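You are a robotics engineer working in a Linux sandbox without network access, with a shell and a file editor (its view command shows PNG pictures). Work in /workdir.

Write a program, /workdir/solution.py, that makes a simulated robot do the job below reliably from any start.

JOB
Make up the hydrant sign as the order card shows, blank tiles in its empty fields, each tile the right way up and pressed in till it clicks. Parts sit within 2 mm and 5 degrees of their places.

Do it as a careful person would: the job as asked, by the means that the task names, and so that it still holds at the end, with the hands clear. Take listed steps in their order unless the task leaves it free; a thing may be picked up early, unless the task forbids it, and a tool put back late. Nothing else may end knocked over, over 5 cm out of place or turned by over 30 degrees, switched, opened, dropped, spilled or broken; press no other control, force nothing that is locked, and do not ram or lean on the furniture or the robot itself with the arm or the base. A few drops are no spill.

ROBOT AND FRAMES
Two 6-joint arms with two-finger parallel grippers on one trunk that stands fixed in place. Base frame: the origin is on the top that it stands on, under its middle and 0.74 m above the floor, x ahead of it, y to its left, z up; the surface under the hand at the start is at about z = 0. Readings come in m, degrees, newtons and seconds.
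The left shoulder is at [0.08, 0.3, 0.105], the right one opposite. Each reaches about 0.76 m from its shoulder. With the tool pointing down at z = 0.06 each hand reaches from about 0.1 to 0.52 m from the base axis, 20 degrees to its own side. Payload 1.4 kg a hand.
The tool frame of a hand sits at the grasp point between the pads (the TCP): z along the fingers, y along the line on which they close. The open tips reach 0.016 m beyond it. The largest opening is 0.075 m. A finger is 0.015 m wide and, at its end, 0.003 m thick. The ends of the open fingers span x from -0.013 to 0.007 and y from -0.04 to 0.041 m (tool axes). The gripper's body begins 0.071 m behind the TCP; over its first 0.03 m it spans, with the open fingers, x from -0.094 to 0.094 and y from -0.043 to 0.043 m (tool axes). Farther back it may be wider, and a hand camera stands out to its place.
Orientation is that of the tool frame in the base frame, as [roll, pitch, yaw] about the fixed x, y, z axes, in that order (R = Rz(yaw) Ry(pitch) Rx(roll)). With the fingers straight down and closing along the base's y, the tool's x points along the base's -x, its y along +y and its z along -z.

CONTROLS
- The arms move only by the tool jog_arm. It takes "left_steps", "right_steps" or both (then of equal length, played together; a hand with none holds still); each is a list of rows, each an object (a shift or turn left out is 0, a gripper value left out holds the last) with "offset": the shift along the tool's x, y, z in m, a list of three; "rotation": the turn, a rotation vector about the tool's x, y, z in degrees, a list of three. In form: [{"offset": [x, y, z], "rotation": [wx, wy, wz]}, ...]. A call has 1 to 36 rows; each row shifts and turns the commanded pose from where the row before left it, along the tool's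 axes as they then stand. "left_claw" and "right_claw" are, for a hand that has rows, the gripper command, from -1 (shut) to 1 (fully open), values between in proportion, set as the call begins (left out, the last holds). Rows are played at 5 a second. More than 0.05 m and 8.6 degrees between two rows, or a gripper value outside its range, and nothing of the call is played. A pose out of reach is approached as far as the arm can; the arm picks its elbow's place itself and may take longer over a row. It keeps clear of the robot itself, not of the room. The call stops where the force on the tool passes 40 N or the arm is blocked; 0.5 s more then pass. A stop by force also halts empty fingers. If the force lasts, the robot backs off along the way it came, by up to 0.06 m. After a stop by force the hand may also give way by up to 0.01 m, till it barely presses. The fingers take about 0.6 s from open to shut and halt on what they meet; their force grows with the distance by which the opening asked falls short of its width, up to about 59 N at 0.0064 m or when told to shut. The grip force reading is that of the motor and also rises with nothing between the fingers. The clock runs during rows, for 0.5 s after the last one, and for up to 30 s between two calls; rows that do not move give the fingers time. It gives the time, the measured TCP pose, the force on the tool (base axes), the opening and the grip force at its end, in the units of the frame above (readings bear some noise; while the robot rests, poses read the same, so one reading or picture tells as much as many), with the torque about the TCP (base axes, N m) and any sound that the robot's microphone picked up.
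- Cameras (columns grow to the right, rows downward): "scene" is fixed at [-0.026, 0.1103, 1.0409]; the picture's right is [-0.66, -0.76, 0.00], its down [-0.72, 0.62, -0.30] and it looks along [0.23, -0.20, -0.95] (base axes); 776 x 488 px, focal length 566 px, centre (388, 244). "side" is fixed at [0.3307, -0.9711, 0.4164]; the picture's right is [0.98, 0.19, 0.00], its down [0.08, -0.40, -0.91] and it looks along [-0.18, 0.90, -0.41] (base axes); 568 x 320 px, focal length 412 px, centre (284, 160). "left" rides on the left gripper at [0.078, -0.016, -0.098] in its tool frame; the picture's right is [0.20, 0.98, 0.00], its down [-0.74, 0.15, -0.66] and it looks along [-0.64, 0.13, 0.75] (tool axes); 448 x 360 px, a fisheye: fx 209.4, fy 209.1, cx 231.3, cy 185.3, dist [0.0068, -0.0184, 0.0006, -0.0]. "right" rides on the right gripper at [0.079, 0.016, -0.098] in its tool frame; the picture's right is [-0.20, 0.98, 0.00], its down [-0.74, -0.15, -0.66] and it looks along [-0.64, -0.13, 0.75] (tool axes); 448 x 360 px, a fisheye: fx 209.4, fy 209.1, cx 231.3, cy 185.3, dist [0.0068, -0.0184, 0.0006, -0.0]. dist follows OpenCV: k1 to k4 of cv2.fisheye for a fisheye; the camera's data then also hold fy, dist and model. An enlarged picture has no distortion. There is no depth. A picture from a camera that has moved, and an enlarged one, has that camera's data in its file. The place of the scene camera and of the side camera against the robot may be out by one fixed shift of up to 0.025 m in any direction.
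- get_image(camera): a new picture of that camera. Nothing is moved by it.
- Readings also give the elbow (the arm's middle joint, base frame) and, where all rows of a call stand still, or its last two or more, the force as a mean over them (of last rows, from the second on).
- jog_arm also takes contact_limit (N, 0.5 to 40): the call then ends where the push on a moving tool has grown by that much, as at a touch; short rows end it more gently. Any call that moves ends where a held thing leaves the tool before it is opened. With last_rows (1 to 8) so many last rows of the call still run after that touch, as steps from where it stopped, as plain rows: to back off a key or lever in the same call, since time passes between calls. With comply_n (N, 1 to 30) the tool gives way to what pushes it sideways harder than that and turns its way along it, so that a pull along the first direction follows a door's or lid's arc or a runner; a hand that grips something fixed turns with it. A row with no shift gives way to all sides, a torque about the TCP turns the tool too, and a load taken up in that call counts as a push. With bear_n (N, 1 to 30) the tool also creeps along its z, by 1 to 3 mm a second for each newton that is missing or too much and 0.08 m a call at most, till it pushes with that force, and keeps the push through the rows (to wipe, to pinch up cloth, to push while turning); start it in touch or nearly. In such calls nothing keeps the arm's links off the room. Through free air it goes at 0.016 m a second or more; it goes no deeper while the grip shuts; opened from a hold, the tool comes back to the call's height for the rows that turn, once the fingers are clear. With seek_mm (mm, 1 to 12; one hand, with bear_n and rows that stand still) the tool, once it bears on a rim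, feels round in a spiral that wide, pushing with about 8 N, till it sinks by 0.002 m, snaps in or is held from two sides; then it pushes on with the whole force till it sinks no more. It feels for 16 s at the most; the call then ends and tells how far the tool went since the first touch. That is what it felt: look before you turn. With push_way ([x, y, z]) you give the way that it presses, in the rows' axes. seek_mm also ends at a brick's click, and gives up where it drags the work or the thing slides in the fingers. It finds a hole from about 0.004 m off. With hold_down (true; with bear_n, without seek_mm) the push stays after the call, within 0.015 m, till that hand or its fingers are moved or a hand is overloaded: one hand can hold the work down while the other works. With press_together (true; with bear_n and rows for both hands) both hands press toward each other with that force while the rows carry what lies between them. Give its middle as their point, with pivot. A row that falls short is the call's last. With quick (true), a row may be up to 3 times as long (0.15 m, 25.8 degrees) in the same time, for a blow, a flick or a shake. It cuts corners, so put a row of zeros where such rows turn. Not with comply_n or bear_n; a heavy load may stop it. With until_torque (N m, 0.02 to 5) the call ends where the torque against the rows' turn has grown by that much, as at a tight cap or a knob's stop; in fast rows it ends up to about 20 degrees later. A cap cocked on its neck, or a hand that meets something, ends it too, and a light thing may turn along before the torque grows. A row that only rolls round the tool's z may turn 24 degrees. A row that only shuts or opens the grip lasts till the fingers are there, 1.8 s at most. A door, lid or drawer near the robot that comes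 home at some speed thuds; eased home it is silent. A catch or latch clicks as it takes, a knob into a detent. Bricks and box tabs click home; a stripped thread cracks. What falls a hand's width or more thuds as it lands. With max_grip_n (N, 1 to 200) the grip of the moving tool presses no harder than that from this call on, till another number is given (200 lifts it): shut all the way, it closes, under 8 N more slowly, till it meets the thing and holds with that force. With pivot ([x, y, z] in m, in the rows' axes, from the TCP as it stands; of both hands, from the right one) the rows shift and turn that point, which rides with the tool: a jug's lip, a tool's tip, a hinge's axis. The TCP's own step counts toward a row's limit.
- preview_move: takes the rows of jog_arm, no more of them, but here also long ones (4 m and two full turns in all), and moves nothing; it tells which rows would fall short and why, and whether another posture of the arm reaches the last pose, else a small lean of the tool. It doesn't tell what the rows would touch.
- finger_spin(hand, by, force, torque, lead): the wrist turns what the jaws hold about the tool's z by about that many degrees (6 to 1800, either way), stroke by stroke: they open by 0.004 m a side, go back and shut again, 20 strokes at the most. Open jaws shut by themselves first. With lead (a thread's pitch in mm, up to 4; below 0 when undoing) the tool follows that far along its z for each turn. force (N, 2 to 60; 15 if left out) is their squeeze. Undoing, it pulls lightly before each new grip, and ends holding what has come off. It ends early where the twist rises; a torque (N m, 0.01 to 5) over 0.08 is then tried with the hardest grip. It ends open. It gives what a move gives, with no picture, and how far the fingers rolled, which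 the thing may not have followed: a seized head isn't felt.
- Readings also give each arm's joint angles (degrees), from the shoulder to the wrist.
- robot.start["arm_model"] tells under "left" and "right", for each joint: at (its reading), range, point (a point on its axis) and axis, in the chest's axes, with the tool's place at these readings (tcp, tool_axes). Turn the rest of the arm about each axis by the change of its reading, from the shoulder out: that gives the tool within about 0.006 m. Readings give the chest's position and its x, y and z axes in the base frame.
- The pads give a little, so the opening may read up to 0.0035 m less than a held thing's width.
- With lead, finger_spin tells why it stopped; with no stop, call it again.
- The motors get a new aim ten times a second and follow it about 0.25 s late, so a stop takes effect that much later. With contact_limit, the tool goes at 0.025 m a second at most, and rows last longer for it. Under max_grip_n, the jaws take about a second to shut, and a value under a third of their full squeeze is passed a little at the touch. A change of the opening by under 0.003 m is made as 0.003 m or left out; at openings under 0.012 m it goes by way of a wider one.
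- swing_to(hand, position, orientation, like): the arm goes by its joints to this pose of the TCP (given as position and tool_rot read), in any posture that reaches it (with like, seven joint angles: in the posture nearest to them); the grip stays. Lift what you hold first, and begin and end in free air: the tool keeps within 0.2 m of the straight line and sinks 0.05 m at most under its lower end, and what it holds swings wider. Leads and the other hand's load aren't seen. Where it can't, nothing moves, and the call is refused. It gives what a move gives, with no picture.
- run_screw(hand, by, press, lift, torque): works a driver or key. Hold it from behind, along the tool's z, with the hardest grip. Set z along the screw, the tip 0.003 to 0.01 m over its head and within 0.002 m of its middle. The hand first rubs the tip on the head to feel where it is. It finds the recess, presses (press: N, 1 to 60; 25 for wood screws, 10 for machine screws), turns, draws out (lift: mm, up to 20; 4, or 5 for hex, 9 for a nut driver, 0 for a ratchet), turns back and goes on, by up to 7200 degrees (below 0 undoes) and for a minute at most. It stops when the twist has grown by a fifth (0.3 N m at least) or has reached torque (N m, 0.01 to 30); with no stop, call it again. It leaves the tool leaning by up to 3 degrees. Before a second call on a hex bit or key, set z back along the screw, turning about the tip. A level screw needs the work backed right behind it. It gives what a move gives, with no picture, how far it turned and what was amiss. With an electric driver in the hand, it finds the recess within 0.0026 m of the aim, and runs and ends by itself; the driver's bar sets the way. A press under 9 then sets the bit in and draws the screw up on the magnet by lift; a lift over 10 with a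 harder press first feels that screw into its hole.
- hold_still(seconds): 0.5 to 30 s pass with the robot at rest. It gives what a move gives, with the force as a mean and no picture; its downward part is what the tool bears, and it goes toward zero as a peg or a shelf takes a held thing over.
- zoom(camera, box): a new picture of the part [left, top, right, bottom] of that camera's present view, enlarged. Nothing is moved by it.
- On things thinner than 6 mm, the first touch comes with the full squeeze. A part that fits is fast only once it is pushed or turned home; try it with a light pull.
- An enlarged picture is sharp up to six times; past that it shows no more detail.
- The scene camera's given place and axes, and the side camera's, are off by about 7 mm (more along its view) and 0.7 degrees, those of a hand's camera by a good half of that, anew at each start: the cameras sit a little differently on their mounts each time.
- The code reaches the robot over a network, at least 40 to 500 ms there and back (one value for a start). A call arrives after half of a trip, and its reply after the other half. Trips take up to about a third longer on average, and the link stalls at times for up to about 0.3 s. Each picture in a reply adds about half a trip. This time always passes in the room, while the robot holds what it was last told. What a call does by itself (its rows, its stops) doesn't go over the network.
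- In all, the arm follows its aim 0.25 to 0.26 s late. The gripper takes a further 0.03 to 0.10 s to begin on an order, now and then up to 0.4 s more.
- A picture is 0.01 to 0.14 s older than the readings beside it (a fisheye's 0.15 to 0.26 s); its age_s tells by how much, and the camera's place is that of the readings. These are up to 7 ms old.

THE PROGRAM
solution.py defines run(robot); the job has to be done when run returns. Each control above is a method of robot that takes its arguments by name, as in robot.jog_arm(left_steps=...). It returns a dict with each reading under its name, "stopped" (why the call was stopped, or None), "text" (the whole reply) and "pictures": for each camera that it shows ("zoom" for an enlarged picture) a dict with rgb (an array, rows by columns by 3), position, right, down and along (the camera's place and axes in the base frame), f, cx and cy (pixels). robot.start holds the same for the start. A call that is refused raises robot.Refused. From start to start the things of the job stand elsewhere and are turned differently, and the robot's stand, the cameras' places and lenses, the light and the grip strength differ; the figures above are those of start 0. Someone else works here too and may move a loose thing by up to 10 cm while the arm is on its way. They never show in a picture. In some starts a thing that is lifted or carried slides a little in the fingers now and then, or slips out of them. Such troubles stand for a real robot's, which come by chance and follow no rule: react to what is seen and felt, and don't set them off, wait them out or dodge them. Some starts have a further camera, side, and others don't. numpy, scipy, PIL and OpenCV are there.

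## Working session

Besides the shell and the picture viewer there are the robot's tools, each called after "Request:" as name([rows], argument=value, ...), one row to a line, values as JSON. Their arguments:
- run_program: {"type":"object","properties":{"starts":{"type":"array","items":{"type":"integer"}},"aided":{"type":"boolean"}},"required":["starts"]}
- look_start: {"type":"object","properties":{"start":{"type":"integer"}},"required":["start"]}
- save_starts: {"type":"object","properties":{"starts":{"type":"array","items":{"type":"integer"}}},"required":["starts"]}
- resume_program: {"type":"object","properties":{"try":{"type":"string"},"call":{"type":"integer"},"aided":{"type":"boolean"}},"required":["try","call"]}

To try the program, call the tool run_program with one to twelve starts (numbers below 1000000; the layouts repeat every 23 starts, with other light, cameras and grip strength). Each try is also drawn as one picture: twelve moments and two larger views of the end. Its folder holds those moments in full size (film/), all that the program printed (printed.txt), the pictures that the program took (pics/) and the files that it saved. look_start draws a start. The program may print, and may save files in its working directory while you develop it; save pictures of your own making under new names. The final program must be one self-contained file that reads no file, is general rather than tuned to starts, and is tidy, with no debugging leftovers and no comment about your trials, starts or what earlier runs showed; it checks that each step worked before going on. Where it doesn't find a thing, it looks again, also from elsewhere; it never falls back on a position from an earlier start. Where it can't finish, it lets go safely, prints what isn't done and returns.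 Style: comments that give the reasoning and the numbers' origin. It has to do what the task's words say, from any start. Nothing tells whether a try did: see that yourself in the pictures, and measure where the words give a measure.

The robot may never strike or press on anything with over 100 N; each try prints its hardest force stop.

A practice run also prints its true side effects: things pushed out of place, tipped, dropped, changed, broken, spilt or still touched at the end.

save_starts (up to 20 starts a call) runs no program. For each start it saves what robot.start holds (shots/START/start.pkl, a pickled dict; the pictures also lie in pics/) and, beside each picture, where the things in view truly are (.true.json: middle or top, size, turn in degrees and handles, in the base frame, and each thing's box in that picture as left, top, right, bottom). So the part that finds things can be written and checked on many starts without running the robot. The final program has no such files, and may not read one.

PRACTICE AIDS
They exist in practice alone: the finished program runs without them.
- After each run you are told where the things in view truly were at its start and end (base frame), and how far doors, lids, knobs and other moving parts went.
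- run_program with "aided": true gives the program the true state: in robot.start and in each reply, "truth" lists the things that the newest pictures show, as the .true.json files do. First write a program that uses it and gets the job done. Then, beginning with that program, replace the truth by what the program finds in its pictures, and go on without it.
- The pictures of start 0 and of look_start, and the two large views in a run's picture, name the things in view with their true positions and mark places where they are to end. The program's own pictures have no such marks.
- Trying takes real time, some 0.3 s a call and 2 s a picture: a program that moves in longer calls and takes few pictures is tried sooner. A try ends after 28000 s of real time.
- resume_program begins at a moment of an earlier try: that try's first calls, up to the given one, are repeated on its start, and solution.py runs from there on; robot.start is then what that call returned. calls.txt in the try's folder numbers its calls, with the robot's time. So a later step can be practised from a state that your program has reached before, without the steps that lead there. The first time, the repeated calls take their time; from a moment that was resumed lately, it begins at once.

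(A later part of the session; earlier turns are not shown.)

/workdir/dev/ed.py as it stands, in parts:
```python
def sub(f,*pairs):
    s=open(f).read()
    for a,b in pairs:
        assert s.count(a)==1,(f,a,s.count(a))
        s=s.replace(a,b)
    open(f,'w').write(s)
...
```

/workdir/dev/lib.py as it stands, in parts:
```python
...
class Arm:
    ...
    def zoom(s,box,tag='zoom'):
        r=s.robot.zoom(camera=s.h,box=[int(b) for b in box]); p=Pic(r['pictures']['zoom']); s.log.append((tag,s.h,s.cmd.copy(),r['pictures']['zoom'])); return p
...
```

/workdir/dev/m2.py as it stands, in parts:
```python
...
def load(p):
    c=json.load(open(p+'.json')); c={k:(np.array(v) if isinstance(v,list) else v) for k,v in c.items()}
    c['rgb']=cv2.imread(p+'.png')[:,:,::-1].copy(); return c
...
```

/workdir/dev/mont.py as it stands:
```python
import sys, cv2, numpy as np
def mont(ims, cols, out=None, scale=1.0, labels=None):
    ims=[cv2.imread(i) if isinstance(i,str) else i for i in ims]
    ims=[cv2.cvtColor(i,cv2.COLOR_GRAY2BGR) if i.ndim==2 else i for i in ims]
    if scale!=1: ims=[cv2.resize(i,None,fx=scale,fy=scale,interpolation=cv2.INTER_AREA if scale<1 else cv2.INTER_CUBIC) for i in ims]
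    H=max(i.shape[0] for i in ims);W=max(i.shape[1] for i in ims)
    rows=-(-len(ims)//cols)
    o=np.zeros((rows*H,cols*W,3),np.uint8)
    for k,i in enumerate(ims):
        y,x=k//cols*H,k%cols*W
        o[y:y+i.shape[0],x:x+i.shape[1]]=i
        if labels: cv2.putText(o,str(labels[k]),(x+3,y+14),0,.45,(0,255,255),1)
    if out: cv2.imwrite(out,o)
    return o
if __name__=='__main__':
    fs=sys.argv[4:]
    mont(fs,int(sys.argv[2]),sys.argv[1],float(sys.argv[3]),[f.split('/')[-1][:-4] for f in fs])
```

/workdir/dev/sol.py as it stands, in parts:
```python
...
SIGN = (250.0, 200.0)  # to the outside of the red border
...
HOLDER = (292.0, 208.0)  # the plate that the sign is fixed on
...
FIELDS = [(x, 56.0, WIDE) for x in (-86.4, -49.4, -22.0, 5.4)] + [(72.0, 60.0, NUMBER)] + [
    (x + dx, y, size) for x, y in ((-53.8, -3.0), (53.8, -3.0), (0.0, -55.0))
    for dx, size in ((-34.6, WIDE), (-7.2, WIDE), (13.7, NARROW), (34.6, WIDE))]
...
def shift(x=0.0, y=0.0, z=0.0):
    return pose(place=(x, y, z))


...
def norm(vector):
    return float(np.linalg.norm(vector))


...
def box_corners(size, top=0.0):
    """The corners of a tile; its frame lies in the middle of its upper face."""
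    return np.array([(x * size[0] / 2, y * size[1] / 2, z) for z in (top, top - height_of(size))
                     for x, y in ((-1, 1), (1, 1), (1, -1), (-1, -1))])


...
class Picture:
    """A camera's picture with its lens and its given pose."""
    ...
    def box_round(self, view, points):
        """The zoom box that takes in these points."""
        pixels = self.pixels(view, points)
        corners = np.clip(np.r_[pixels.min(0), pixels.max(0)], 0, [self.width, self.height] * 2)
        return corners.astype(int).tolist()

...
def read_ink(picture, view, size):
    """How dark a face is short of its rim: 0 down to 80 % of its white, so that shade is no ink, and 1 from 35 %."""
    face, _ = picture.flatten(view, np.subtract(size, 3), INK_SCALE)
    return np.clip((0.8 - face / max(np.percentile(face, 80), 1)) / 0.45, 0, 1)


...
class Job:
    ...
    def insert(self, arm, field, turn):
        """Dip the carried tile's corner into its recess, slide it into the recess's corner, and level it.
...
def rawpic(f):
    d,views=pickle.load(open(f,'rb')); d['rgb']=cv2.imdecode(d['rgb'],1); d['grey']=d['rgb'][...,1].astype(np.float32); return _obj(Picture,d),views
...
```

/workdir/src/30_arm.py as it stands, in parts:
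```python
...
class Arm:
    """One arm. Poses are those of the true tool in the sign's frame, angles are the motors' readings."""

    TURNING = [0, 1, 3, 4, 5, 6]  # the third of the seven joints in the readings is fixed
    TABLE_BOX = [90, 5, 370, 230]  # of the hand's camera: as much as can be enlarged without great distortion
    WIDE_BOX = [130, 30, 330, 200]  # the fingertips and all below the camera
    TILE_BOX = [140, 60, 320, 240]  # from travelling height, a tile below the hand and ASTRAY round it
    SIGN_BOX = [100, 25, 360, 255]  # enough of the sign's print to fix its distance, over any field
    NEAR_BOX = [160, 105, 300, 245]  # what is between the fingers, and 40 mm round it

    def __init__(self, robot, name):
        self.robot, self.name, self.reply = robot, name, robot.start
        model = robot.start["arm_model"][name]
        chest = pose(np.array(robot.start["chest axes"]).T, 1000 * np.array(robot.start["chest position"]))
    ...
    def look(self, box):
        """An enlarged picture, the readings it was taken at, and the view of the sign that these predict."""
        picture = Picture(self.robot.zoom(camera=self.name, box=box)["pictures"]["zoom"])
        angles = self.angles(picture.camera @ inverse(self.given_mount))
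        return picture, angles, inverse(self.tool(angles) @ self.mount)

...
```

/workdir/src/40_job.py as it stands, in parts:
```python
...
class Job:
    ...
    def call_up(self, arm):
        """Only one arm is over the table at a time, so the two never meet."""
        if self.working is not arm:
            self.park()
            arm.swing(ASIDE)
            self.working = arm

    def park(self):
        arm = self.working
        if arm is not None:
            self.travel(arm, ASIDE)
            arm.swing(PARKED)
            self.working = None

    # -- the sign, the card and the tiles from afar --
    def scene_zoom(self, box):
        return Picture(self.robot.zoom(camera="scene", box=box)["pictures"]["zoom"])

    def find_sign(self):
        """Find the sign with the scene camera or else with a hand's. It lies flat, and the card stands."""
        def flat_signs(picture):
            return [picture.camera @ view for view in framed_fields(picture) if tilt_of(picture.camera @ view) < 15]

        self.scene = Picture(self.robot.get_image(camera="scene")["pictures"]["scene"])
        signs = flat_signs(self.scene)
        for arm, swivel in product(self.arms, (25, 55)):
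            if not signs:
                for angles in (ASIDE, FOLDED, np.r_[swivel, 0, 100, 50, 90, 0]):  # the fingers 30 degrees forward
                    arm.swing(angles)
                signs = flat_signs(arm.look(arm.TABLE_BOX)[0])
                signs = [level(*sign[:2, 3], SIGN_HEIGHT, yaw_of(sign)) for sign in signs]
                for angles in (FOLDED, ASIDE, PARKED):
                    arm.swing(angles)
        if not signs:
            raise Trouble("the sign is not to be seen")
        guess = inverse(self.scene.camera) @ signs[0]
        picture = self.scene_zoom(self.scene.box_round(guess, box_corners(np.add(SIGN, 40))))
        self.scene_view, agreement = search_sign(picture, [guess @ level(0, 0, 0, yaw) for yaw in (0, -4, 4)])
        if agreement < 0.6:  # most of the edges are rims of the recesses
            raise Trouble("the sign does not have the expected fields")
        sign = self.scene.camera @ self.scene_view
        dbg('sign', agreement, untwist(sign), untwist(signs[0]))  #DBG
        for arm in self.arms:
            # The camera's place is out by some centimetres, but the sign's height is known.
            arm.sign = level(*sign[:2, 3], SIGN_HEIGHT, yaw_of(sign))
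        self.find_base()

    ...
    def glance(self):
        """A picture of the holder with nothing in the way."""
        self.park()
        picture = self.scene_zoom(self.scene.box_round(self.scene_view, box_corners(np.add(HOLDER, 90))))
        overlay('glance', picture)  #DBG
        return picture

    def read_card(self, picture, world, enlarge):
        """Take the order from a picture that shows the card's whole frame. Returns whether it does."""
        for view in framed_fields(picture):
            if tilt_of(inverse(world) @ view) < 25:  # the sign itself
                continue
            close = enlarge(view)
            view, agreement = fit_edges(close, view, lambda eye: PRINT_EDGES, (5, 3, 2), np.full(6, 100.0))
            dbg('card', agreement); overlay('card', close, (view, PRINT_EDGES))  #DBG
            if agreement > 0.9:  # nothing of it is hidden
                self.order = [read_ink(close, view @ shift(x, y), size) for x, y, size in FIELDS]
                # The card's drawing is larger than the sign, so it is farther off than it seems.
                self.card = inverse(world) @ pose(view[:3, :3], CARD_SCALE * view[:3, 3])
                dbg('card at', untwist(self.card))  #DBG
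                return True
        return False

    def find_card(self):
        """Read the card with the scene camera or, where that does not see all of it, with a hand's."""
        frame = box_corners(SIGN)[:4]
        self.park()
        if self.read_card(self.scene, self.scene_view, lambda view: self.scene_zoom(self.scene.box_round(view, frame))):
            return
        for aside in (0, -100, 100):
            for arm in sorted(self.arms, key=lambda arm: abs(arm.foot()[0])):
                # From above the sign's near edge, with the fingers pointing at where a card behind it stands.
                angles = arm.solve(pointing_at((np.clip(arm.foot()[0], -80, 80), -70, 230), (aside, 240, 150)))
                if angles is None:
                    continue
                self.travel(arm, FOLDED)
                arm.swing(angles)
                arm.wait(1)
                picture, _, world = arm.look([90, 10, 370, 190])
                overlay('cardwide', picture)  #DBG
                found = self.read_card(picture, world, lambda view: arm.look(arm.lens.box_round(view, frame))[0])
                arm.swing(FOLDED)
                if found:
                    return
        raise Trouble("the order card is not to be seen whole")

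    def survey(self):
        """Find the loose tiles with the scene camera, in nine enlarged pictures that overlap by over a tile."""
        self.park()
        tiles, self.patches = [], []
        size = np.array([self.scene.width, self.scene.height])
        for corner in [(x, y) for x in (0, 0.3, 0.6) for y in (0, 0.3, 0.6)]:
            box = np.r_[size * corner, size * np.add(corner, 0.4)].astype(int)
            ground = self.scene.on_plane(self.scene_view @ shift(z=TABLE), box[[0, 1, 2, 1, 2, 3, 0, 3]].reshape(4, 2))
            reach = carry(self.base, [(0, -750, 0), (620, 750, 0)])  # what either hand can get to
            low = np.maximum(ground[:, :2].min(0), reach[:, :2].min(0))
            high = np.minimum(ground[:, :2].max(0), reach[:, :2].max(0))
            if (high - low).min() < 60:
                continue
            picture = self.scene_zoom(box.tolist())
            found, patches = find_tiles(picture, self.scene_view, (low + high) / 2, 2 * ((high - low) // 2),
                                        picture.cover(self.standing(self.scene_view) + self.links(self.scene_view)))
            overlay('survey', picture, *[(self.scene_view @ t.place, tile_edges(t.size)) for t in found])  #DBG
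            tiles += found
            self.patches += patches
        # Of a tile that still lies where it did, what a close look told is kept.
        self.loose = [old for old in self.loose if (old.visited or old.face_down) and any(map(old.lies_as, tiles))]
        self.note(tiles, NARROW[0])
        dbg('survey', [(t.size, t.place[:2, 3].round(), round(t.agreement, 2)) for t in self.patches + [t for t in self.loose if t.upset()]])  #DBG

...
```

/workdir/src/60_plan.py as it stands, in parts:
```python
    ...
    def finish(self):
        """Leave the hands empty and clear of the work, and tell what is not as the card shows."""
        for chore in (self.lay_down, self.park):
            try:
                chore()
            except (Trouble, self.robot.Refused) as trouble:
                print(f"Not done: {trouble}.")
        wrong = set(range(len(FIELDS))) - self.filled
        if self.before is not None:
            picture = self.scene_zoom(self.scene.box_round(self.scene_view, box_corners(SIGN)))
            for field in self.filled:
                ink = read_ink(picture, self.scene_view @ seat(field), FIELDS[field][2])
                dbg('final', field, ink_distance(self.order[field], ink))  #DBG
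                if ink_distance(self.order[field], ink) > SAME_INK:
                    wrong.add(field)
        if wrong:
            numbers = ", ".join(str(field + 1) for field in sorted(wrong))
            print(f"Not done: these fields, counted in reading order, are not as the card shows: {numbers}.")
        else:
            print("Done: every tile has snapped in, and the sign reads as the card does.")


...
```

View /workdir/view/m.jpg

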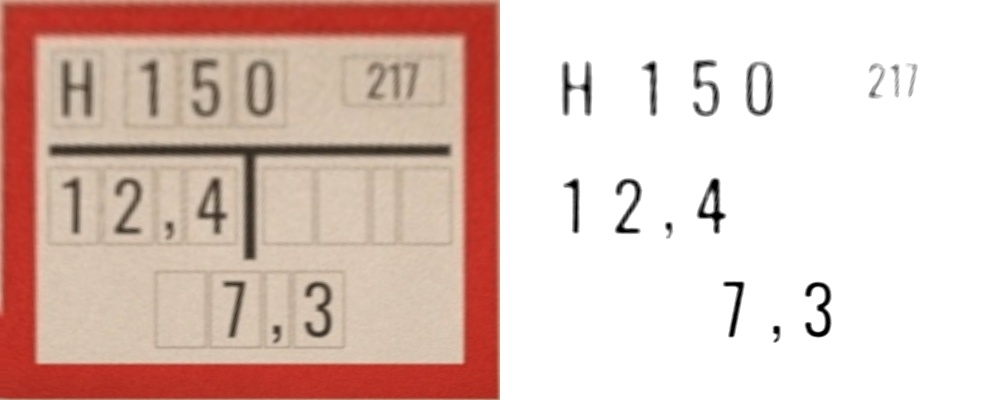

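```bash
cd /workdir && cat > dev/t38.py <<'E'
import sys,glob,pickle
sys.path.insert(0,'dev')
from sol import *
for d in sorted(glob.glob('runs/028*')+glob.glob('runs/034*')+glob.glob('runs/026*')):
    f=sorted(glob.glob(d+'/r*_card.pkl'))[-1]; p,(v,)=rawpic(f)
    L=pickle.load(open(d+'/log.pkl','rb')); n=int(f[-13:-9]); kw=[x[2] for x in L if x[0]==n][0]
    print(d,p.width,p.height,p.focal[0].round(),p.centre.round(),round(norm(v[:3,3])),kw)
E
python3 dev/t38.py; python3 dev/mont.py view/m.jpg 2 1 runs/034_start63/o0087_cardwide.jpg runs/034_start63/o0088_card.jpg
```

```text
runs/026_start10 448 448 398.0 [304. 576.] 373 {'camera': 'left', 'box': [131, 2, 284, 111]}
runs/026_start11 448 448 352.0 [224. 528.] 339 {'camera': 'left', 'box': [145, 0, 317, 114]}
runs/026_start16 448 448 384.0 [141. 568.] 381 {'camera': 'left', 'box': [178, 0, 334, 114]}
runs/026_start2 776 488 1273.0 [-27. 485.] 896 {'camera': 'scene', 'box': [461, 68, 616, 245]}
runs/026_start20 776 488 1425.0 [101. 708.] 867 {'camera': 'scene', 'box': [395, 0, 578, 168]}
runs/026_start9 776 488 1225.0 [121. 574.] 834 {'camera': 'scene', 'box': [410, 4, 589, 208]}
runs/028_start49 448 448 404.0 [146. 598.] 393 {'camera': 'right', 'box': [179, 0, 329, 99]}
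runs/028_start50 448 448 305.0 [324. 515.] 324 {'camera': 'right', 'box': [106, 0, 289, 119]}
runs/028_start51 776 488 1238.0 [844. 569.] 885 {'camera': 'scene', 'box': [94, 0, 291, 209]}
runs/028_start53 448 448 395.0 [204. 571.] 381 {'camera': 'right', 'box': [159, 0, 315, 107]}
runs/028_start54 448 448 365.0 [232. 542.] 358 {'camera': 'right', 'box': [145, 0, 312, 111]}
runs/028_start58 776 488 1558.0 [725. 692.] 904 {'camera': 'scene', 'box': [171, 0, 367, 172]}
runs/034_start47 776 488 1547.0 [ 191. -266.] 793 {'camera': 'scene', 'box': [355, 330, 548, 488]}
runs/034_start61 776 488 1335.0 [805. 601.] 884 {'camera': 'scene', 'box': [119, 0, 318, 198]}
runs/034_start63 448 448 190.0 [407. 407.] 328 {'camera': 'right', 'box': [83, 0, 263, 126]}
runs/034_start64 448 448 339.0 [287. 531.] 346 {'camera': 'right', 'box': [124, 0, 298, 116]}
runs/034_start67 776 488 1628.0 [614. 799.] 884 {'camera': 'scene', 'box': [231, 0, 407, 149]}
runs/034_start68 776 488 2337.0 [ -69. -353.] 1058 {'camera': 'scene', 'box': [420, 345, 618, 485]}
```

View /workdir/view/m.jpg

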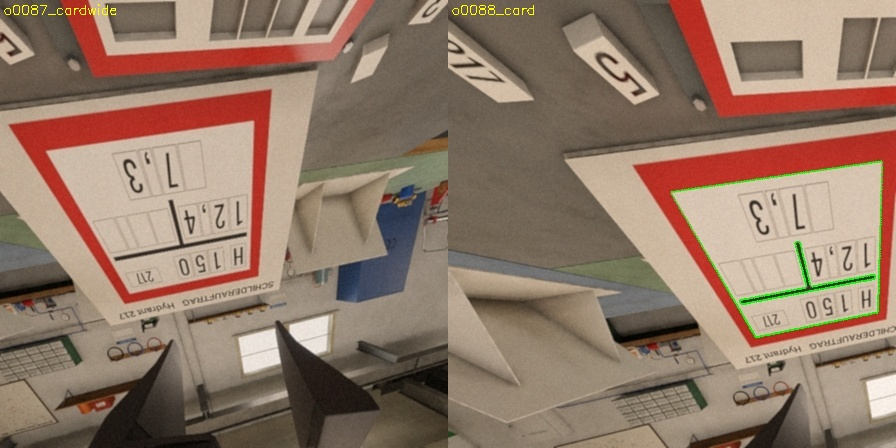

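```bash
cd /workdir && python3 - <<'E'
import sys
sys.path.insert(0,'dev')
from ed import *
sub('src/40_job.py',
('''        """Take the order from a picture that shows the card's whole frame. Returns whether it does."""
''','''        """Take the order from a picture that shows the card's whole frame. Returns whether it does.

        `enlarge` gives a picture of some points of a view. Each field gets its own, since thin print fades in a
        coarse one; 40 mm round it make about the sixfold enlargement that the cameras have detail for.
        """
'''),
('''            close = enlarge(view)
''','''            close = enlarge(view, box_corners(SIGN)[:4])
'''),
('''                self.order = [read_ink(close, view @ shift(x, y), size) for x, y, size in FIELDS]
''','''                fields = [(view @ shift(x, y), size) for x, y, size in FIELDS]
                self.order = [read_ink(enlarge(field, box_corners(np.add(size, 80))), field, size)
                              for field, size in fields]
'''),
('''        frame = box_corners(SIGN)[:4]
        self.park()
        if self.read_card(self.scene, self.scene_view, lambda view: self.scene_zoom(self.scene.box_round(view, frame))):
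''','''        self.park()
        if self.read_card(self.scene, self.scene_view, self.scene_zoom):
'''),
('''lambda view: arm.look(arm.lens.box_round(view, frame))[0])''','''lambda *part: arm.look(arm.lens.box_round(*part))[0])'''),
('''    def scene_zoom(self, box):
        return Picture(self.robot.zoom(camera="scene", box=box)["pictures"]["zoom"])
''','''    def scene_part(self, box):
        return Picture(self.robot.zoom(camera="scene", box=box)["pictures"]["zoom"])

    def scene_zoom(self, view, points):
        return self.scene_part(self.scene.box_round(view, points))
'''),
('self.scene_zoom(self.scene.box_round(guess, box_corners(np.add(SIGN, 40))))','self.scene_zoom(guess, box_corners(np.add(SIGN, 40)))'),
('self.scene_zoom(self.scene.box_round(self.scene_view, box_corners(np.add(HOLDER, 90))))','self.scene_zoom(self.scene_view, box_corners(np.add(HOLDER, 90)))'),
('self.scene_zoom(box.tolist())','self.scene_part(box.tolist())'),
('arm.look([90, 10, 370, 190])','arm.look(arm.CARD_BOX)'))
sub('src/30_arm.py',('''    WIDE_BOX =''','''    CARD_BOX = [90, 10, 370, 190]  # what the fingers point at from afar
    WIDE_BOX ='''))
sub('src/60_plan.py',('self.scene_zoom(self.scene.box_round(self.scene_view, box_corners(SIGN)))','self.scene_zoom(self.scene_view, box_corners(SIGN))'))
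E
grep -n "scene_zoom\|scene_part" src/*.py | cut -c1-150; rm -f /tmp/sab_*; python3 dev/build.py dev/xupset.py; python3 dev/dry.py runs/034_start68/c*prep.pkl
```

```text
src/40_job.py:236:    def scene_part(self, box):
src/40_job.py:239:    def scene_zoom(self, view, points):
src/40_job.py:240:        return self.scene_part(self.scene.box_round(view, points))
src/40_job.py:260:        picture = self.scene_zoom(guess, box_corners(np.add(SIGN, 40)))
src/40_job.py:280:        picture = self.scene_zoom(self.scene_view, box_corners(np.add(HOLDER, 90)))
src/40_job.py:309:        if self.read_card(self.scene, self.scene_view, self.scene_zoom):
src/40_job.py:341:            picture = self.scene_part(box.tolist())
src/60_plan.py:366:            picture = self.scene_zoom(self.scene_view, box_corners(SIGN))
r0 r7 r4 r1 r15 r16 r6 r11 r10 r9 r12 r8 r14 r[182,127>197,123 g180] r2 r3 r[-288,150>-223,97 g180] r13 r[-347,-38>-321,-45 g180] r5 switches 1 cpu 4.2
```

Request:
run_program(starts=[63,67,82,88,75,69])

```text
start 63: the program ran to its end; ended at 2393 s after 1608 calls; force stops 0; side effects: none; picture: runs/035_start63/film.png
truly, at the start (base frame, m): letter tile middle [0.119, -0.205, 0.005], turned 65.0 degrees; digit tile middle [0.251, 0.293, 0.005], turned -97.0 degrees; digit tile middle [0.392, -0.202, 0.005], turned -74.0 degrees; digit tile middle [0.155, 0.171, 0.005], turned -73.0 degrees; number tile middle [0.381, -0.285, 0.005], turned 1.0 degrees; digit tile middle [0.187, -0.241, 0.005], turned -103.0 degrees; digit tile middle [0.31, 0.166, 0.005], turned -91.0 degrees; comma tile middle [0.192, 0.353, 0.005], turned -10.0 degrees; digit tile middle [0.313, -0.294, 0.005], turned -100.0 degrees; blank tile middle [0.29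, -0.233, 0.005], turned -82.0 degrees; blank tile middle [0.441, 0.169, 0.005], turned -65.0 degrees; narrow blank tile middle [0.104, -0.048, 0.005], turned -25.0 degrees; blank tile middle [0.225, 0.215, 0.005], turned -103.0 degrees; blank tile middle [0.402, 0.301, 0.005], turned -83.0 degrees; digit tile middle [0.366, 0.236, 0.005], turned -118.0 degrees; comma tile middle [0.181, -0.38, 0.005], turned -86.0 degrees
truly, at the end (base frame, m): letter tile middle [0.159, 0.071, 0.005], turned 45.0 degrees; digit tile middle [0.374, 0.029, 0.017], turned -90.0 degrees; digit tile middle [0.374, 0.002, 0.017], turned -90.0 degrees; digit tile middle [0.374, -0.025, 0.017], turned -90.0 degrees; number tile middle [0.387, -0.282, 0.005], turned -1.0 degrees; digit tile middle [0.187, -0.241, 0.005], turned -103.0 degrees; digit tile middle [0.315, 0.041, 0.017], turned -90.0 degrees; comma tile middle [0.315, 0.02, 0.017], turned -90.0 degrees; digit tile middle [0.315, -0.001, 0.017], turned -90.0 degrees; blank tile middle [0.263, 0.015, 0.017], turned -90.0 degrees; blank tile middle [0.176, -0.057, 0.005], turned -90.0 degrees; narrow blank tile middle [0.315, -0.088, 0.017], turned -90.0 degrees; blank tile middle [0.172, 0.021, 0.005], turned 90.0 degrees; blank tile middle [0.315, -0.109, 0.017], turned -90.0 degrees; digit tile middle [0.263, -0.013, 0.017], turned -90.0 degrees; comma tile middle [0.263, -0.034, 0.017], turned -90.0 degrees
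Stopped: the tiles are moved about without getting any further.
Not done: these fields, counted in reading order, are not as the card shows: 1, 5, 6, 10, 11.

start 67: the program ran to its end; ended at 2097 s after 1463 calls; force stops 0; side effects: none; picture: runs/035_start67/film.png
truly, at the start (base frame, m): letter tile middle [0.125, -0.161, 0.005], turned 145.0 degrees; digit tile middle [0.33, 0.33, 0.005], turned -67.0 degrees; digit tile middle [0.389, -0.245, 0.005], turned 39.0 degrees; digit tile middle [0.137, 0.084, 0.005], turned -98.0 degrees; number tile middle [0.406, -0.321, 0.005], turned -39.0 degrees; digit tile middle [0.222, -0.272, 0.005], turned -92.0 degrees; digit tile middle [0.274, 0.164, 0.005], turned -78.0 degrees; comma tile middle [0.173, 0.283, 0.005], turned -70.0 degrees; digit tile middle [0.326, -0.26, 0.005], turned -108.0 degrees; blank tile middle [0.312, -0.203, 0.005], turned -102.0 degrees; blank tile middle [0.298, 0.277, 0.005], turned -74.0 degrees; narrow blank tile middle [0.059, -0.171, 0.005], turned -44.0 degrees; blank tile middle [0.138, 0.197, 0.005], turned -60.0 degrees; blank tile middle [0.376, 0.245, 0.005], turned -98.0 degrees; digit tile middle [0.202, 0.189, 0.005], turned -94.0 degrees; comma tile middle [0.208, -0.341, 0.005], turned -53.0 degrees
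truly, at the end (base frame, m): letter tile middle [0.374, 0.067, 0.017], turned -90.0 degrees; digit tile middle [0.374, 0.03, 0.017], turned -90.0 degrees; digit tile middle [0.389, -0.245, 0.005], turned 39.0 degrees; digit tile middle [0.137, 0.084, 0.005], turned -98.0 degrees; number tile middle [0.406, -0.321, 0.005], turned -39.0 degrees; digit tile middle [0.222, -0.272, 0.005], turned -92.0 degrees; digit tile middle [0.274, 0.164, 0.005], turned -78.0 degrees; comma tile middle [0.283, 0.378, 0.006], turned 18.0 degrees; digit tile middle [0.326, -0.26, 0.005], turned -108.0 degrees; blank tile middle [0.312, -0.203, 0.005], turned -102.0 degrees; blank tile middle [0.298, 0.277, 0.005], turned -74.0 degrees; narrow blank tile middle [0.148, -0.114, 0.005], turned -43.0 degrees; blank tile middle [0.138, 0.197, 0.005], turned -60.0 degrees; blank tile middle [0.376, 0.245, 0.005], turned -98.0 degrees; digit tile middle [0.202, 0.189, 0.005], turned -94.0 degrees; comma tile middle [0.208, -0.341, 0.005], turned -53.0 degrees
Stopped: the fingers do not settle beside a tile.
Not done: these fields, counted in reading order, are not as the card shows: 3, 4, 5, 6, 7, 8, 9, 10, 11, 12, 13, 14, 15, 16, 17.

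start 82: the program ran to its end; ended at 2810 s after 1970 calls; force stops 0; side effects: none; picture: runs/035_start82/film.png
truly, at the start (base frame, m): letter tile middle [0.231, -0.372, 0.005], turned -98.0 degrees; digit tile middle [0.231, 0.182, 0.005], turned -88.0 degrees; digit tile middle [0.39, -0.321, 0.005], turned -85.0 degrees; digit tile middle [0.256, 0.069, 0.005], turned -91.0 degrees; number tile middle [0.415, -0.402, 0.005], turned -147.0 degrees; digit tile middle [0.319, -0.506, 0.005], turned -179.0 degrees; digit tile middle [0.321, 0.056, 0.005], turned 147.0 degrees; comma tile middle [0.257, 0.249, 0.005], turned -7.0 degrees; digit tile middle [0.323, -0.366, 0.005], turned -89.0 degrees; blank tile middle [0.311, -0.31, 0.005], turned -72.0 degrees; blank tile middle [0.291, 0.178, 0.005], turned -85.0 degrees; narrow blank tile middle [0.122, -0.245, 0.005], turned 69.0 degrees; blank tile middle [0.256, 0.122, 0.005], turned -82.0 degrees; blank tile middle [0.389, 0.212, 0.005], turned -99.0 degrees; digit tile middle [0.411, 0.154, 0.005], turned -95.0 degrees; comma tile middle [0.131, -0.486, 0.005], turned -50.0 degrees
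truly, at the end (base frame, m): letter tile middle [0.374, -0.034, 0.017], turned -90.0 degrees; digit tile middle [0.315, -0.031, 0.017], turned -90.0 degrees; digit tile middle [0.374, -0.098, 0.017], turned -90.0 degrees; digit tile middle [0.374, -0.125, 0.017], turned -90.0 degrees; number tile middle [0.378, -0.192, 0.017], turned -90.0 degrees; digit tile middle [0.374, -0.071, 0.017], turned -90.0 degrees; digit tile middle [0.315, -0.059, 0.017], turned -90.0 degrees; comma tile middle [0.315, -0.08, 0.017], turned -90.0 degrees; digit tile middle [0.315, -0.101, 0.017], turned -89.0 degrees; blank tile middle [0.263, -0.085, 0.017], turned -90.0 degrees; blank tile middle [0.315, -0.167, 0.017], turned -90.0 degrees; narrow blank tile middle [0.315, -0.188, 0.017], turned -90.0 degrees; blank tile middle [0.315, -0.139, 0.017], turned -90.0 degrees; blank tile middle [0.315, -0.208, 0.017], turned 90.0 degrees; digit tile middle [0.263, -0.113, 0.017], turned -90.0 degrees; comma tile middle [0.263, -0.134, 0.017], turned -91.0 degrees
Done: every tile has snapped in, and the sign reads as the card does.

start 88: the program ran to its end; ended at 2195 s after 1206 calls; force stops 1, the hardest at 41 N; side effects: none; picture: runs/035_start88/film.png
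truly, at the start (base frame, m): letter tile middle [0.182, -0.457, 0.005], turned 64.0 degrees; digit tile middle [0.274, 0.101, 0.005], turned -95.0 degrees; digit tile middle [0.372, -0.437, 0.005], turned -28.0 degrees; digit tile middle [0.164, -0.02, 0.005], turned -86.0 degrees; number tile middle [0.402, -0.547, 0.005], turned -102.0 degrees; digit tile middle [0.196, -0.592, 0.005], turned -14.0 degrees; digit tile middle [0.244, -0.031, 0.005], turned -72.0 degrees; comma tile middle [0.096, 0.027, 0.005], turned 158.0 degrees; digit tile middle [0.306, -0.478, 0.005], turned -118.0 degrees; blank tile middle [0.24, -0.41, 0.005], turned -89.0 degrees; blank tile middle [0.393, 0.029, 0.005], turned -65.0 degrees; narrow blank tile middle [0.148, -0.283, 0.005], turned 0.0 degrees; blank tile middle [0.315, -0.032, 0.005], turned -73.0 degrees; blank tile middle [0.419, 0.123, 0.005], turned -98.0 degrees; digit tile middle [0.231, 0.048, 0.005], turned -87.0 degrees; comma tile middle [0.079, -0.476, 0.005], turned 18.0 degrees
truly, at the end (base frame, m): letter tile middle [0.374, -0.134, 0.017], turned -90.0 degrees; digit tile middle [0.315, -0.131, 0.017], turned -90.0 degrees; digit tile middle [0.374, -0.198, 0.017], turned -90.0 degrees; digit tile middle [0.374, -0.225, 0.017], turned -90.0 degrees; number tile middle [0.378, -0.292, 0.017], turned -90.0 degrees; digit tile middle [0.374, -0.17, 0.017], turned -90.0 degrees; digit tile middle [0.315, -0.159, 0.017], turned -90.0 degrees; comma tile middle [0.263, -0.234, 0.017], turned -91.0 degrees; digit tile middle [0.315, -0.201, 0.017], turned -90.0 degrees; blank tile middle [0.315, -0.309, 0.017], turned 90.0 degrees; blank tile middle [0.263, -0.185, 0.017], turned -90.0 degrees; narrow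 blank tile middle [0.315, -0.288, 0.017], turned -90.0 degrees; blank tile middle [0.315, -0.267, 0.017], turned -90.0 degrees; blank tile middle [0.315, -0.239, 0.017], turned 90.0 degrees; digit tile middle [0.263, -0.213, 0.017], turned -90.0 degrees; comma tile middle [0.315, -0.18, 0.017], turned -90.0 degrees
Done: every tile has snapped in, and the sign reads as the card does.

start 75: the program ran to its end; ended at 1514 s after 1004 calls; force stops 0; side effects: none; picture: runs/035_start75/film.png
truly, at the start (base frame, m): letter tile middle [0.146, -0.247, 0.005], turned 120.0 degrees; digit tile middle [0.325, 0.236, 0.005], turned -83.0 degrees; digit tile middle [0.372, -0.316, 0.005], turned -84.0 degrees; digit tile middle [0.168, 0.054, 0.005], turned -90.0 degrees; number tile middle [0.506, -0.307, 0.005], turned 143.0 degrees; digit tile middle [0.232, -0.286, 0.005], turned -58.0 degrees; digit tile middle [0.227, 0.115, 0.005], turned -97.0 degrees; comma tile middle [0.165, 0.25, 0.005], turned -96.0 degrees; digit tile middle [0.328, -0.364, 0.005], turned -98.0 degrees; blank tile middle [0.297, -0.256, 0.005], turned 167.0 degrees; blank tile middle [0.402, 0.183, 0.005], turned -80.0 degrees; narrow blank tile middle [0.234, -0.236, 0.005], turned -83.0 degrees; blank tile middle [0.187, 0.204, 0.005], turned -121.0 degrees; blank tile middle [0.428, 0.267, 0.005], turned -113.0 degrees; digit tile middle [0.316, 0.168, 0.005], turned -77.0 degrees; comma tile middle [0.258, -0.359, 0.005], turned 105.0 degrees
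truly, at the end (base frame, m): letter tile middle [0.374, 0.016, 0.017], turned -90.0 degrees; digit tile middle [0.315, 0.019, 0.017], turned -90.0 degrees; digit tile middle [0.374, -0.048, 0.017], turned -90.0 degrees; digit tile middle [0.374, -0.075, 0.017], turned -90.0 degrees; number tile middle [0.378, -0.142, 0.017], turned -90.0 degrees; digit tile middle [0.374, -0.021, 0.017], turned -90.0 degrees; digit tile middle [0.315, -0.009, 0.017], turned -90.0 degrees; comma tile middle [0.263, -0.084, 0.017], turned -90.0 degrees; digit tile middle [0.315, -0.051, 0.017], turned -89.0 degrees; blank tile middle [0.315, -0.117, 0.017], turned -90.0 degrees; blank tile middle [0.263, -0.035, 0.017], turned -90.0 degrees; narrow blank tile middle [0.315, -0.138, 0.017], turned -89.0 degrees; blank tile middle [0.315, -0.089, 0.017], turned 90.0 degrees; blank tile middle [0.315, -0.159, 0.017], turned 90.0 degrees; digit tile middle [0.263, -0.063, 0.017], turned -91.0 degrees; comma tile middle [0.315, -0.03, 0.017], turned -91.0 degrees
Done: every tile has snapped in, and the sign reads as the card does.

start 69: the program ran to its end; ended at 3496 s after 1894 calls; force stops 0; side effects: none; picture: runs/035_start69/film.png
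truly, at the start (base frame, m): letter tile middle [0.227, -0.402, 0.005], turned -122.0 degrees; digit tile middle [0.286, 0.223, 0.005], turned -123.0 degrees; digit tile middle [0.422, -0.304, 0.005], turned 138.0 degrees; digit tile middle [0.239, 0.068, 0.005], turned -87.0 degrees; number tile middle [0.434, -0.367, 0.005], turned -141.0 degrees; digit tile middle [0.343, -0.495, 0.005], turned 63.0 degrees; digit tile middle [0.305, 0.08, 0.005], turned -82.0 degrees; comma tile middle [0.35, 0.312, 0.005], turned -173.0 degrees; digit tile middle [0.343, -0.407, 0.005], turned -96.0 degrees; blank tile middle [0.275, -0.35, 0.005], turned -74.0 degrees; blank tile middle [0.391, 0.128, 0.005], turned -103.0 degrees; narrow blank tile middle [0.117, -0.221, 0.005], turned 65.0 degrees; blank tile middle [0.15, 0.069, 0.005], turned -55.0 degrees; blank tile middle [0.37, 0.21, 0.005], turned -76.0 degrees; digit tile middle [0.25, 0.163, 0.005], turned -57.0 degrees; comma tile middle [0.108, -0.514, 0.005], turned -169.0 degrees
truly, at the end (base frame, m): letter tile middle [0.374, -0.034, 0.017], turned -90.0 degrees; digit tile middle [0.315, -0.032, 0.017], turned -90.0 degrees; digit tile middle [0.374, -0.098, 0.017], turned -90.0 degrees; digit tile middle [0.374, -0.125, 0.017], turned -90.0 degrees; number tile middle [0.378, -0.192, 0.017], turned -90.0 degrees; digit tile middle [0.374, -0.071, 0.017], turned -90.0 degrees; digit tile middle [0.315, -0.059, 0.017], turned -90.0 degrees; comma tile middle [0.315, -0.08, 0.017], turned -90.0 degrees; digit tile middle [0.315, -0.101, 0.017], turned -90.0 degrees; blank tile middle [0.315, -0.139, 0.017], turned -90.0 degrees; blank tile middle [0.315, -0.209, 0.017], turned 90.0 degrees; narrow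 blank tile middle [0.315, -0.188, 0.017], turned -90.0 degrees; blank tile middle [0.315, -0.167, 0.017], turned -90.0 degrees; blank tile middle [0.263, -0.085, 0.017], turned -90.0 degrees; digit tile middle [0.263, -0.113, 0.017], turned -90.0 degrees; comma tile middle [0.263, -0.134, 0.017], turned -90.0 degrees
Done: every tile has snapped in, and the sign reads as the card does.
```

```bash
cd /workdir; for s in 63 67 82 88 75 69; do echo == $s; grep -E "TEST|TROUBLE|RAKE|SUSPECT|FETCH|real|stopped'|Error" runs/035_start$s/out.txt | cut -c1-110 | sed 's/solution.Trouble: //; s/TROUBLE [a-z_]*.Trouble:/!/' | awk '{k=$0; sub(/^\[[0-9]+ [0-9]+s\]/,"",k); if(k==p){c++}else{if(c)print "   x" c+1; c=0; print} p=k} END{if(c)print "   x" c+1}' | head -24; done
```

```text
== 63
[0 0s] TESTPLAN ['number', 'edge']
[235 309s] TROUBLE <run_path>.Trouble: a tile has gone from under the hand
[377 544s] TESTDROP edge (25.0, 38.0) [-140.32   11.31   32.44    6.08   -7.59   77.45]
[379 546s] TROUBLE <run_path>.Trouble: a tile has slipped from the fingers
[1604 2383s] Error Traceback (most recent call last):
[1608 2393s] real 1867.32 cpu 92.47
== 67
[0 0s] TESTPLAN ['narrow', 'edge']
[172 190s] TESTROLL narrow
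[172 190s] TROUBLE <run_path>.Trouble: test slip
[295 381s] TROUBLE <run_path>.Trouble: the fingers do not settle beside a tile
   x20
[1458 2086s] Error Traceback (most recent call last):
[1463 2097s] real 1664.51 cpu 265.67
== 82
[0 0s] TESTPLAN ['number', 'heap']
[373 520s] TESTDROP heap (25.0, 38.0) [288.5   92.13  32.05   0.    -0.   -45.54]
[375 524s] TROUBLE <run_path>.Trouble: a tile has slipped from the fingers
[1046 1567s] TROUBLE <run_path>.Trouble: no tile for an open field is in reach
[1141 1684s] RAKE right (50.0, 24.0) [289.28  95.83 -16.3 ] [ 0.77 -0.64  0.  ] 12.0 0 0
[1147 1702s] TROUBLE <run_path>.Trouble: no tile for an open field is in reach
[1250 1828s] RAKE right (50.0, 24.0) [327.56  68.   -16.3 ] [0.17 0.98 0.  ] 9.0 -60 0
[1256 1846s] TROUBLE <run_path>.Trouble: no tile for an open field is in reach
[1414 2059s] TESTROLL number
[1414 2059s] TROUBLE <run_path>.Trouble: test slip
[1536 2216s] TROUBLE <run_path>.Trouble: no tile for an open field is in reach
[1548 2221s] SUSPECT [array([305.69,  -1.32])]
[1673 2407s] TROUBLE <run_path>.Trouble: no tile for an open field is in reach
   x2
[1900 2698s] RAKE right (12.0, 38.0) [309.98 108.93 -16.3 ] [0.17 0.98 0.  ] 6.0 0 -35
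[1906 2716s] TROUBLE <run_path>.Trouble: no tile for an open field is in reach
[1920 2730s] RAKE right (25.0, 38.0) [310.37 155.83 -16.3 ] [ 0.17 -0.98  0.  ] 4.5 0 -35
[1926 2745s] TROUBLE <run_path>.Trouble: no tile for an open field is in reach
[1970 2809s] real 2157.15 cpu 199.3
== 88
[0 0s] TESTPLAN ['blank', 'sign']
[247 406s] TROUBLE <run_path>.Trouble: a tile is not where it was seen
[332 578s] TESTDROP sign (25.0, 38.0) [-73.83 -15.63  37.2   23.29 -46.22  49.92]
[334 582s] TROUBLE <run_path>.Trouble: a tile has slipped from the fingers
[348 606s] FETCH right 3 270 [ 11.9   19.8  -61.21]
[705 1286s] TROUBLE <run_path>.Trouble: no tile for an open field is in reach
[721 1311s] RAKE right (12.0, 38.0) [  63.79 -171.05  -16.3 ] [-1.  0.  0.] 4.5 -60 15
[727 1330s] TROUBLE <run_path>.Trouble: no tile for an open field is in reach
[834 1527s] TESTROLL blank
[834 1527s] TROUBLE <run_path>.Trouble: test slip
[1066 1954s] TROUBLE <run_path>.Trouble: no tile for an open field is in reach
[1106 2019s]    * jog_arm {'stopped': 'stopped in row 3 (right hand): the force on the tool passed its limit a
[1108 2022s] TROUBLE <run_path>.Trouble: a tile does not snap in
[1122 2041s] FETCH right 1 0 [0. 0. 0.]
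[1163 2119s] TROUBLE <run_path>.Trouble: no tile for an open field is in reach
[1206 2194s] real 1610.86 cpu 110.99
== 75
[0 0s] TESTPLAN ['wide', 'edge']
[330 470s] TESTDROP edge (25.0, 38.0) [-152.72   25.21   33.14   30.16  -21.14  106.65]
[332 473s] TROUBLE <run_path>.Trouble: a tile has slipped from the fingers
[549 820s] TESTROLL wide
[549 820s] TROUBLE <run_path>.Trouble: test slip
[914 1385s] TROUBLE <run_path>.Trouble: no tile for an open field is in reach
[925 1391s] SUSPECT [array([307.15,  15.89])]
[961 1455s] TROUBLE <run_path>.Trouble: no tile for an open field is in reach
[1004 1514s] real 1173.43 cpu 70.73
== 69
[0 0s] TESTPLAN ['narrow', 'heap']
[260 460s] TESTROLL narrow
[260 460s] TROUBLE <run_path>.Trouble: test slip
[508 934s] TESTDROP heap (12.0, 38.0) [289.13  16.84  32.35   0.     0.    95.23]
[510 938s] TROUBLE <run_path>.Trouble: a tile has slipped from the fingers
[821 1533s] TROUBLE <run_path>.Trouble: no tile for an open field is in reach
[831 1540s] SUSPECT [array([319.15, -43.24])]
[938 1736s] TROUBLE <run_path>.Trouble: no tile for an open field is in reach
   x2
[1298 2394s]    * jog_arm {'stopped': 'stopped in row 15 (left hand): the held thing left the tool; the comman
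[1299 2396s] TROUBLE <run_path>.Trouble: the left arm was stopped on its way
[1442 2650s] TROUBLE <run_path>.Trouble: a tile has shifted in the fingers
[1584 2912s] TROUBLE <run_path>.Trouble: no tile for an open field is in reach
[1696 3102s] RAKE right (25.0, 38.0) [286.7  24.7 -16.3] [-0.77 -0.64  0.  ] 12.0 0 0
[1702 3119s] TROUBLE <run_path>.Trouble: no tile for an open field is in reach
[1894 3495s] real 2509.38 cpu 213.77
```

```bash
cd /workdir && echo 63; grep -E "PLAN|refused" runs/035_start63/out.txt | tail -8 | cut -c1-200; echo 67; awk '/TESTROLL/{f=1} f' runs/035_start67/out.txt | grep -E "PLAN|seen|survey|put|refused|too near|INSPECT|TROUBLE| near " | cut -c1-200 | head -42; grep PLAN runs/035_start67/out.txt | tail -4 | cut -c1-200; grep " final 4" runs/035*/out.txt
```

```text
63
[1462 2182s] PLAN right (50.0, 24.0) [262.62  67.24  -7.3    0.     0.    89.82] 180 [  0.   0. 180.] [262.43  68.87  -7.3    0.     0.     0.  ]
[1485 2212s] PLAN right (50.0, 24.0) [263.09  65.04  -7.3    0.     0.     0.23] 270 [ -0.  -0. -90.] [262.43  68.87  -7.3    0.     0.    90.  ]
[1502 2237s] PLAN right (50.0, 24.0) [261.81  67.13  -7.3    0.     0.    89.63] 180 [  0.   0. 180.] [262.43  68.87  -7.3    0.     0.     0.  ]
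[1519 2262s] PLAN right (50.0, 24.0) [263.68  65.14  -7.3    0.     0.     0.33] 270 [ -0.  -0. -90.] [262.43  68.87  -7.3    0.     0.    90.  ]
[1536 2286s] PLAN right (50.0, 24.0) [261.17  66.83  -7.3    0.     0.    89.83] 180 [  0.   0. 180.] [262.43  68.87  -7.3    0.     0.     0.  ]
[1553 2310s] PLAN right (50.0, 24.0) [263.16  66.23  -7.3    0.     0.     0.13] 270 [ -0.  -0. -90.] [262.43  68.87  -7.3    0.     0.    90.  ]
[1570 2335s] PLAN right (50.0, 24.0) [261.85  66.98  -7.3    0.     0.    89.64] 180 [  0.   0. 180.] [262.43  68.87  -7.3    0.     0.     0.  ]
[1587 2359s] PLAN right (50.0, 24.0) [263.26  67.18  -7.3    0.     0.     0.22] 270 [ -0.  -0. -90.] [262.43  68.87  -7.3    0.     0.    90.  ]
67
[172 190s] TROUBLE <run_path>.Trouble: test slip
[184 196s] survey [((9.0, 38.0, 12.0), array([-398.,  -35.]), np.float64(0.89))]
[184 196s] PLAN left (25.0, 38.0) [ 141.01 -192.36   -7.3     0.     -0.     55.03] 180 [-34.35   0.   176.69] [ 100.88 -154.36   -7.3     0.      0.    -45.  ]
[190 221s] seen 1.0 [ 3.46 -0.64  6.62 -0.02 -0.07  0.61] (25.0, 38.0) rise -0.1
[194 225s] near 0.0 0.99 place [ 144.   -188.45   -1.06    0.03   -0.17   55.84] off [ 0.14 -1.    3.42 -0.24 -0.11 -0.27]
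[197 228s] near -1.03 1.0 place [ 144.26 -188.65   -1.06    0.03   -0.24   55.97] off [-0.22 -1.04 -1.34  0.01  0.28 -0.1 ]
[202 240s] put [ 0.   -0.1   2.35  0.06  0.1   0.03] [-0.16 -0.37  5.56]
[205 244s] PLAN left (25.0, 38.0) [ 100.81 -154.43   -7.3     0.      0.    -44.97] 0 [0. 0. 0.] (0, 180)
[210 252s] seen 1.0 [-1.46 -0.73  3.48  0.01  0.02  0.07] (25.0, 38.0) rise -0.07
[213 256s] near 0.0 1.0 place [  99.77 -154.19   -4.42    0.08    0.11  -44.88] off [-0.28 -0.44  1.36  0.07 -0.33  0.01]
[216 260s] near -0.41 1.0 place [ 100.07 -155.02   -4.16    0.14    0.2   -44.97] off [-0.79 -0.31  1.04 -0.15 -0.17  0.31]
[238 298s] PLAN left (12.0, 38.0) [ 151.   -258.44   -7.3    -0.      0.     47.44] 270 [ -13.73  -10.54 -104.32] [  81.24 -174.71   -7.3     0.      0.      0.  ]
[244 310s] seen 1.0 [ 2.35 -0.98  8.07  0.01 -0.   -1.  ] (12.0, 38.0) rise 0.0
[248 314s] near 0.0 1.0 place [ 153.14 -256.28   -1.9     0.05    0.02   46.4 ] off [-1.95  1.68  0.07  0.35  0.34 -0.07]
[253 323s] put [ 2.56  0.76  2.98  0.69 -0.87 -0.1 ] [-0.91 -0.86  5.  ]
[256 327s] PLAN right (12.0, 38.0) [  83.8  -173.95   -7.3     0.      0.     -0.11] 0 [0. 0. 0.] (11, 0)
[265 348s] seen 1.0 [-4.4  -4.01  1.66 -0.    0.03 -0.03] (12.0, 38.0) rise 0.0
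[268 351s] near 0.0 1.0 place [  78.21 -178.86   -6.51   -0.01    0.14   -0.15] off [ 0.15  1.08  1.8   0.26 -0.23  0.06]
[271 354s] near -0.54 1.0 place [  77.78 -178.82   -6.89   -0.03    0.26   -0.19] off [ 0.64 -0.97  1.82 -0.1  -0.77  0.26]
[274 358s] near -1.09 1.0 place [  78.13 -178.08   -6.79   -0.04    0.37   -0.42] off [ 0.12 -1.01  1.74 -0.08 -0.57  0.04]
[277 361s] near -1.61 1.0 place [  78.31 -177.89   -6.89   -0.05    0.47   -0.45] off [ 1.9  -1.36  1.92 -0.29 -0.81  0.02]
[280 365s] near -2.0 1.0 place [  78.32 -177.75   -6.93   -0.06    0.58   -0.45] off [ 2.41 -1.48  1.83 -0.16 -0.66  0.03]
[283 368s] near -2.0 1.0 place [  78.42 -177.79   -7.03   -0.07    0.67   -0.41] off [ 2.8  -1.57  2.02 -0.3  -1.27 -0.07]
[286 371s] near -2.0 1.0 place [  78.45 -177.95   -7.02   -0.08    0.77   -0.39] off [ 2.93 -1.42  1.94 -0.19 -0.99 -0.02]
[289 374s] near -2.0 1.0 place [  78.11 -178.06   -7.25   -0.09    0.85   -0.4 ] off [ 3.92 -1.46  2.05 -0.24 -1.32  0.  ]
[292 378s] near -2.0 1.0 place [  78.43 -178.15   -7.04   -0.11    0.94   -0.38] off [ 0.85 -0.48  1.77 -0.19 -1.06 -0.08]
[295 381s] near -2.0 1.0 place [  78.26 -178.15   -7.25   -0.12    1.02   -0.32] off [ 2.94 -0.9   1.95 -0.23 -1.31 -0.08]
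[295 381s] TROUBLE <run_path>.Trouble: the fingers do not settle beside a tile
[307 391s] survey [((9.0, 38.0, 12.0), array([-398.,  -35.]), np.float64(0.89))]
[307 391s] PLAN left (12.0, 38.0) [  83.8  -173.95   -7.3     0.      0.     -0.11] 180 [  0.   0. 180.] [  81.24 -174.71   -7.3     0.      0.     45.  ]
[313 412s] seen 1.0 [-0.12 -0.58  5.56  0.   -0.02  0.1 ] (12.0, 38.0) rise 0.0
[317 416s] near 0.0 1.0 place [  85.2  -174.62   -2.87   -0.02   -0.11    0.12] off [ 0.37 -0.78 -0.06  0.03  0.03 -0.34]
[322 426s] put [ 0.58 -1.04  1.73 -0.01 -0.1  -0.29] [1.6  0.01 6.03]
[325 430s] PLAN right (12.0, 38.0) [  82.38 -175.04   -7.3     0.      0.     44.71] 0 [0. 0. 0.] (11, 0)
[334 450s] seen 0.99 [-7.   -1.99  1.84 -0.    0.02  0.19] (12.0, 38.0) rise 0.0
[337 454s] near 0.0 1.0 place [  77.69 -182.46   -6.73   -0.07    0.12   44.8 ] off [ 2.92 -2.42  2.17 -0.42 -0.69 -0.16]
[340 457s] near -0.65 1.0 place [  78.64 -183.56   -6.76   -0.13    0.22   45.18] off [ 2.23 -1.4   2.34 -0.55 -1.34 -0.15]
[343 460s] near -1.35 1.0 place [  80.23 -184.33   -6.68   -0.18    0.31   45.56] off [ 2.7  -3.56  2.28 -1.03 -1.11 -0.36]
[346 464s] near -2.0 1.0 place [  81.63 -186.34   -6.98   -0.24    0.41   45.86] off [ 3.41 -2.79  2.49 -1.07 -1.21 -0.28]
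[349 467s] near -2.0 1.0 place [  83.28 -187.04   -6.97   -0.29    0.5    45.97] off [ 2.87 -2.42  2.54 -1.07 -1.33 -0.19]
[352 470s] near -2.0 1.0 place [  84.74 -188.02   -7.05   -0.34    0.58   46.35] off [ 2.8  -3.07  2.63 -1.28 -1.24 -0.27]
[355 474s] near -2.0 1.0 place [  86.06 -189.03   -6.93   -0.39    0.67   46.4 ] off [ 2.84 -2.39  2.3  -0.84 -0.89 -0.12]
[1332 1894s] PLAN left (12.0, 38.0) [ 100.96 -154.74   -7.3     0.      0.     90.11] 180 [  0.   0. 180.] [  80.89 -154.72   -7.3     0.      0.      0.  ]
[1350 1932s] PLAN right (12.0, 38.0) [  82.58 -153.6    -7.3     0.      0.      0.48] 0 [0. 0. 0.] (11, 0)
[1401 1995s] PLAN left (12.0, 38.0) [  82.58 -153.6    -7.3     0.      0.      0.48] 180 [  0.   0. 180.] [  80.89 -154.72   -7.3     0.      0.     45.  ]
[1419 2032s] PLAN right (12.0, 38.0) [  81.37 -156.14   -7.3     0.      0.     44.81] 0 [0. 0. 0.] (11, 0)
runs/035_start69/out.txt:[1894 3495s] final 4 0.03
runs/035_start75/out.txt:[1004 1514s] final 4 0.03
runs/035_start82/out.txt:[1970 2809s] final 4 0.02
runs/035_start88/out.txt:[1206 2194s] final 4 0.02
```

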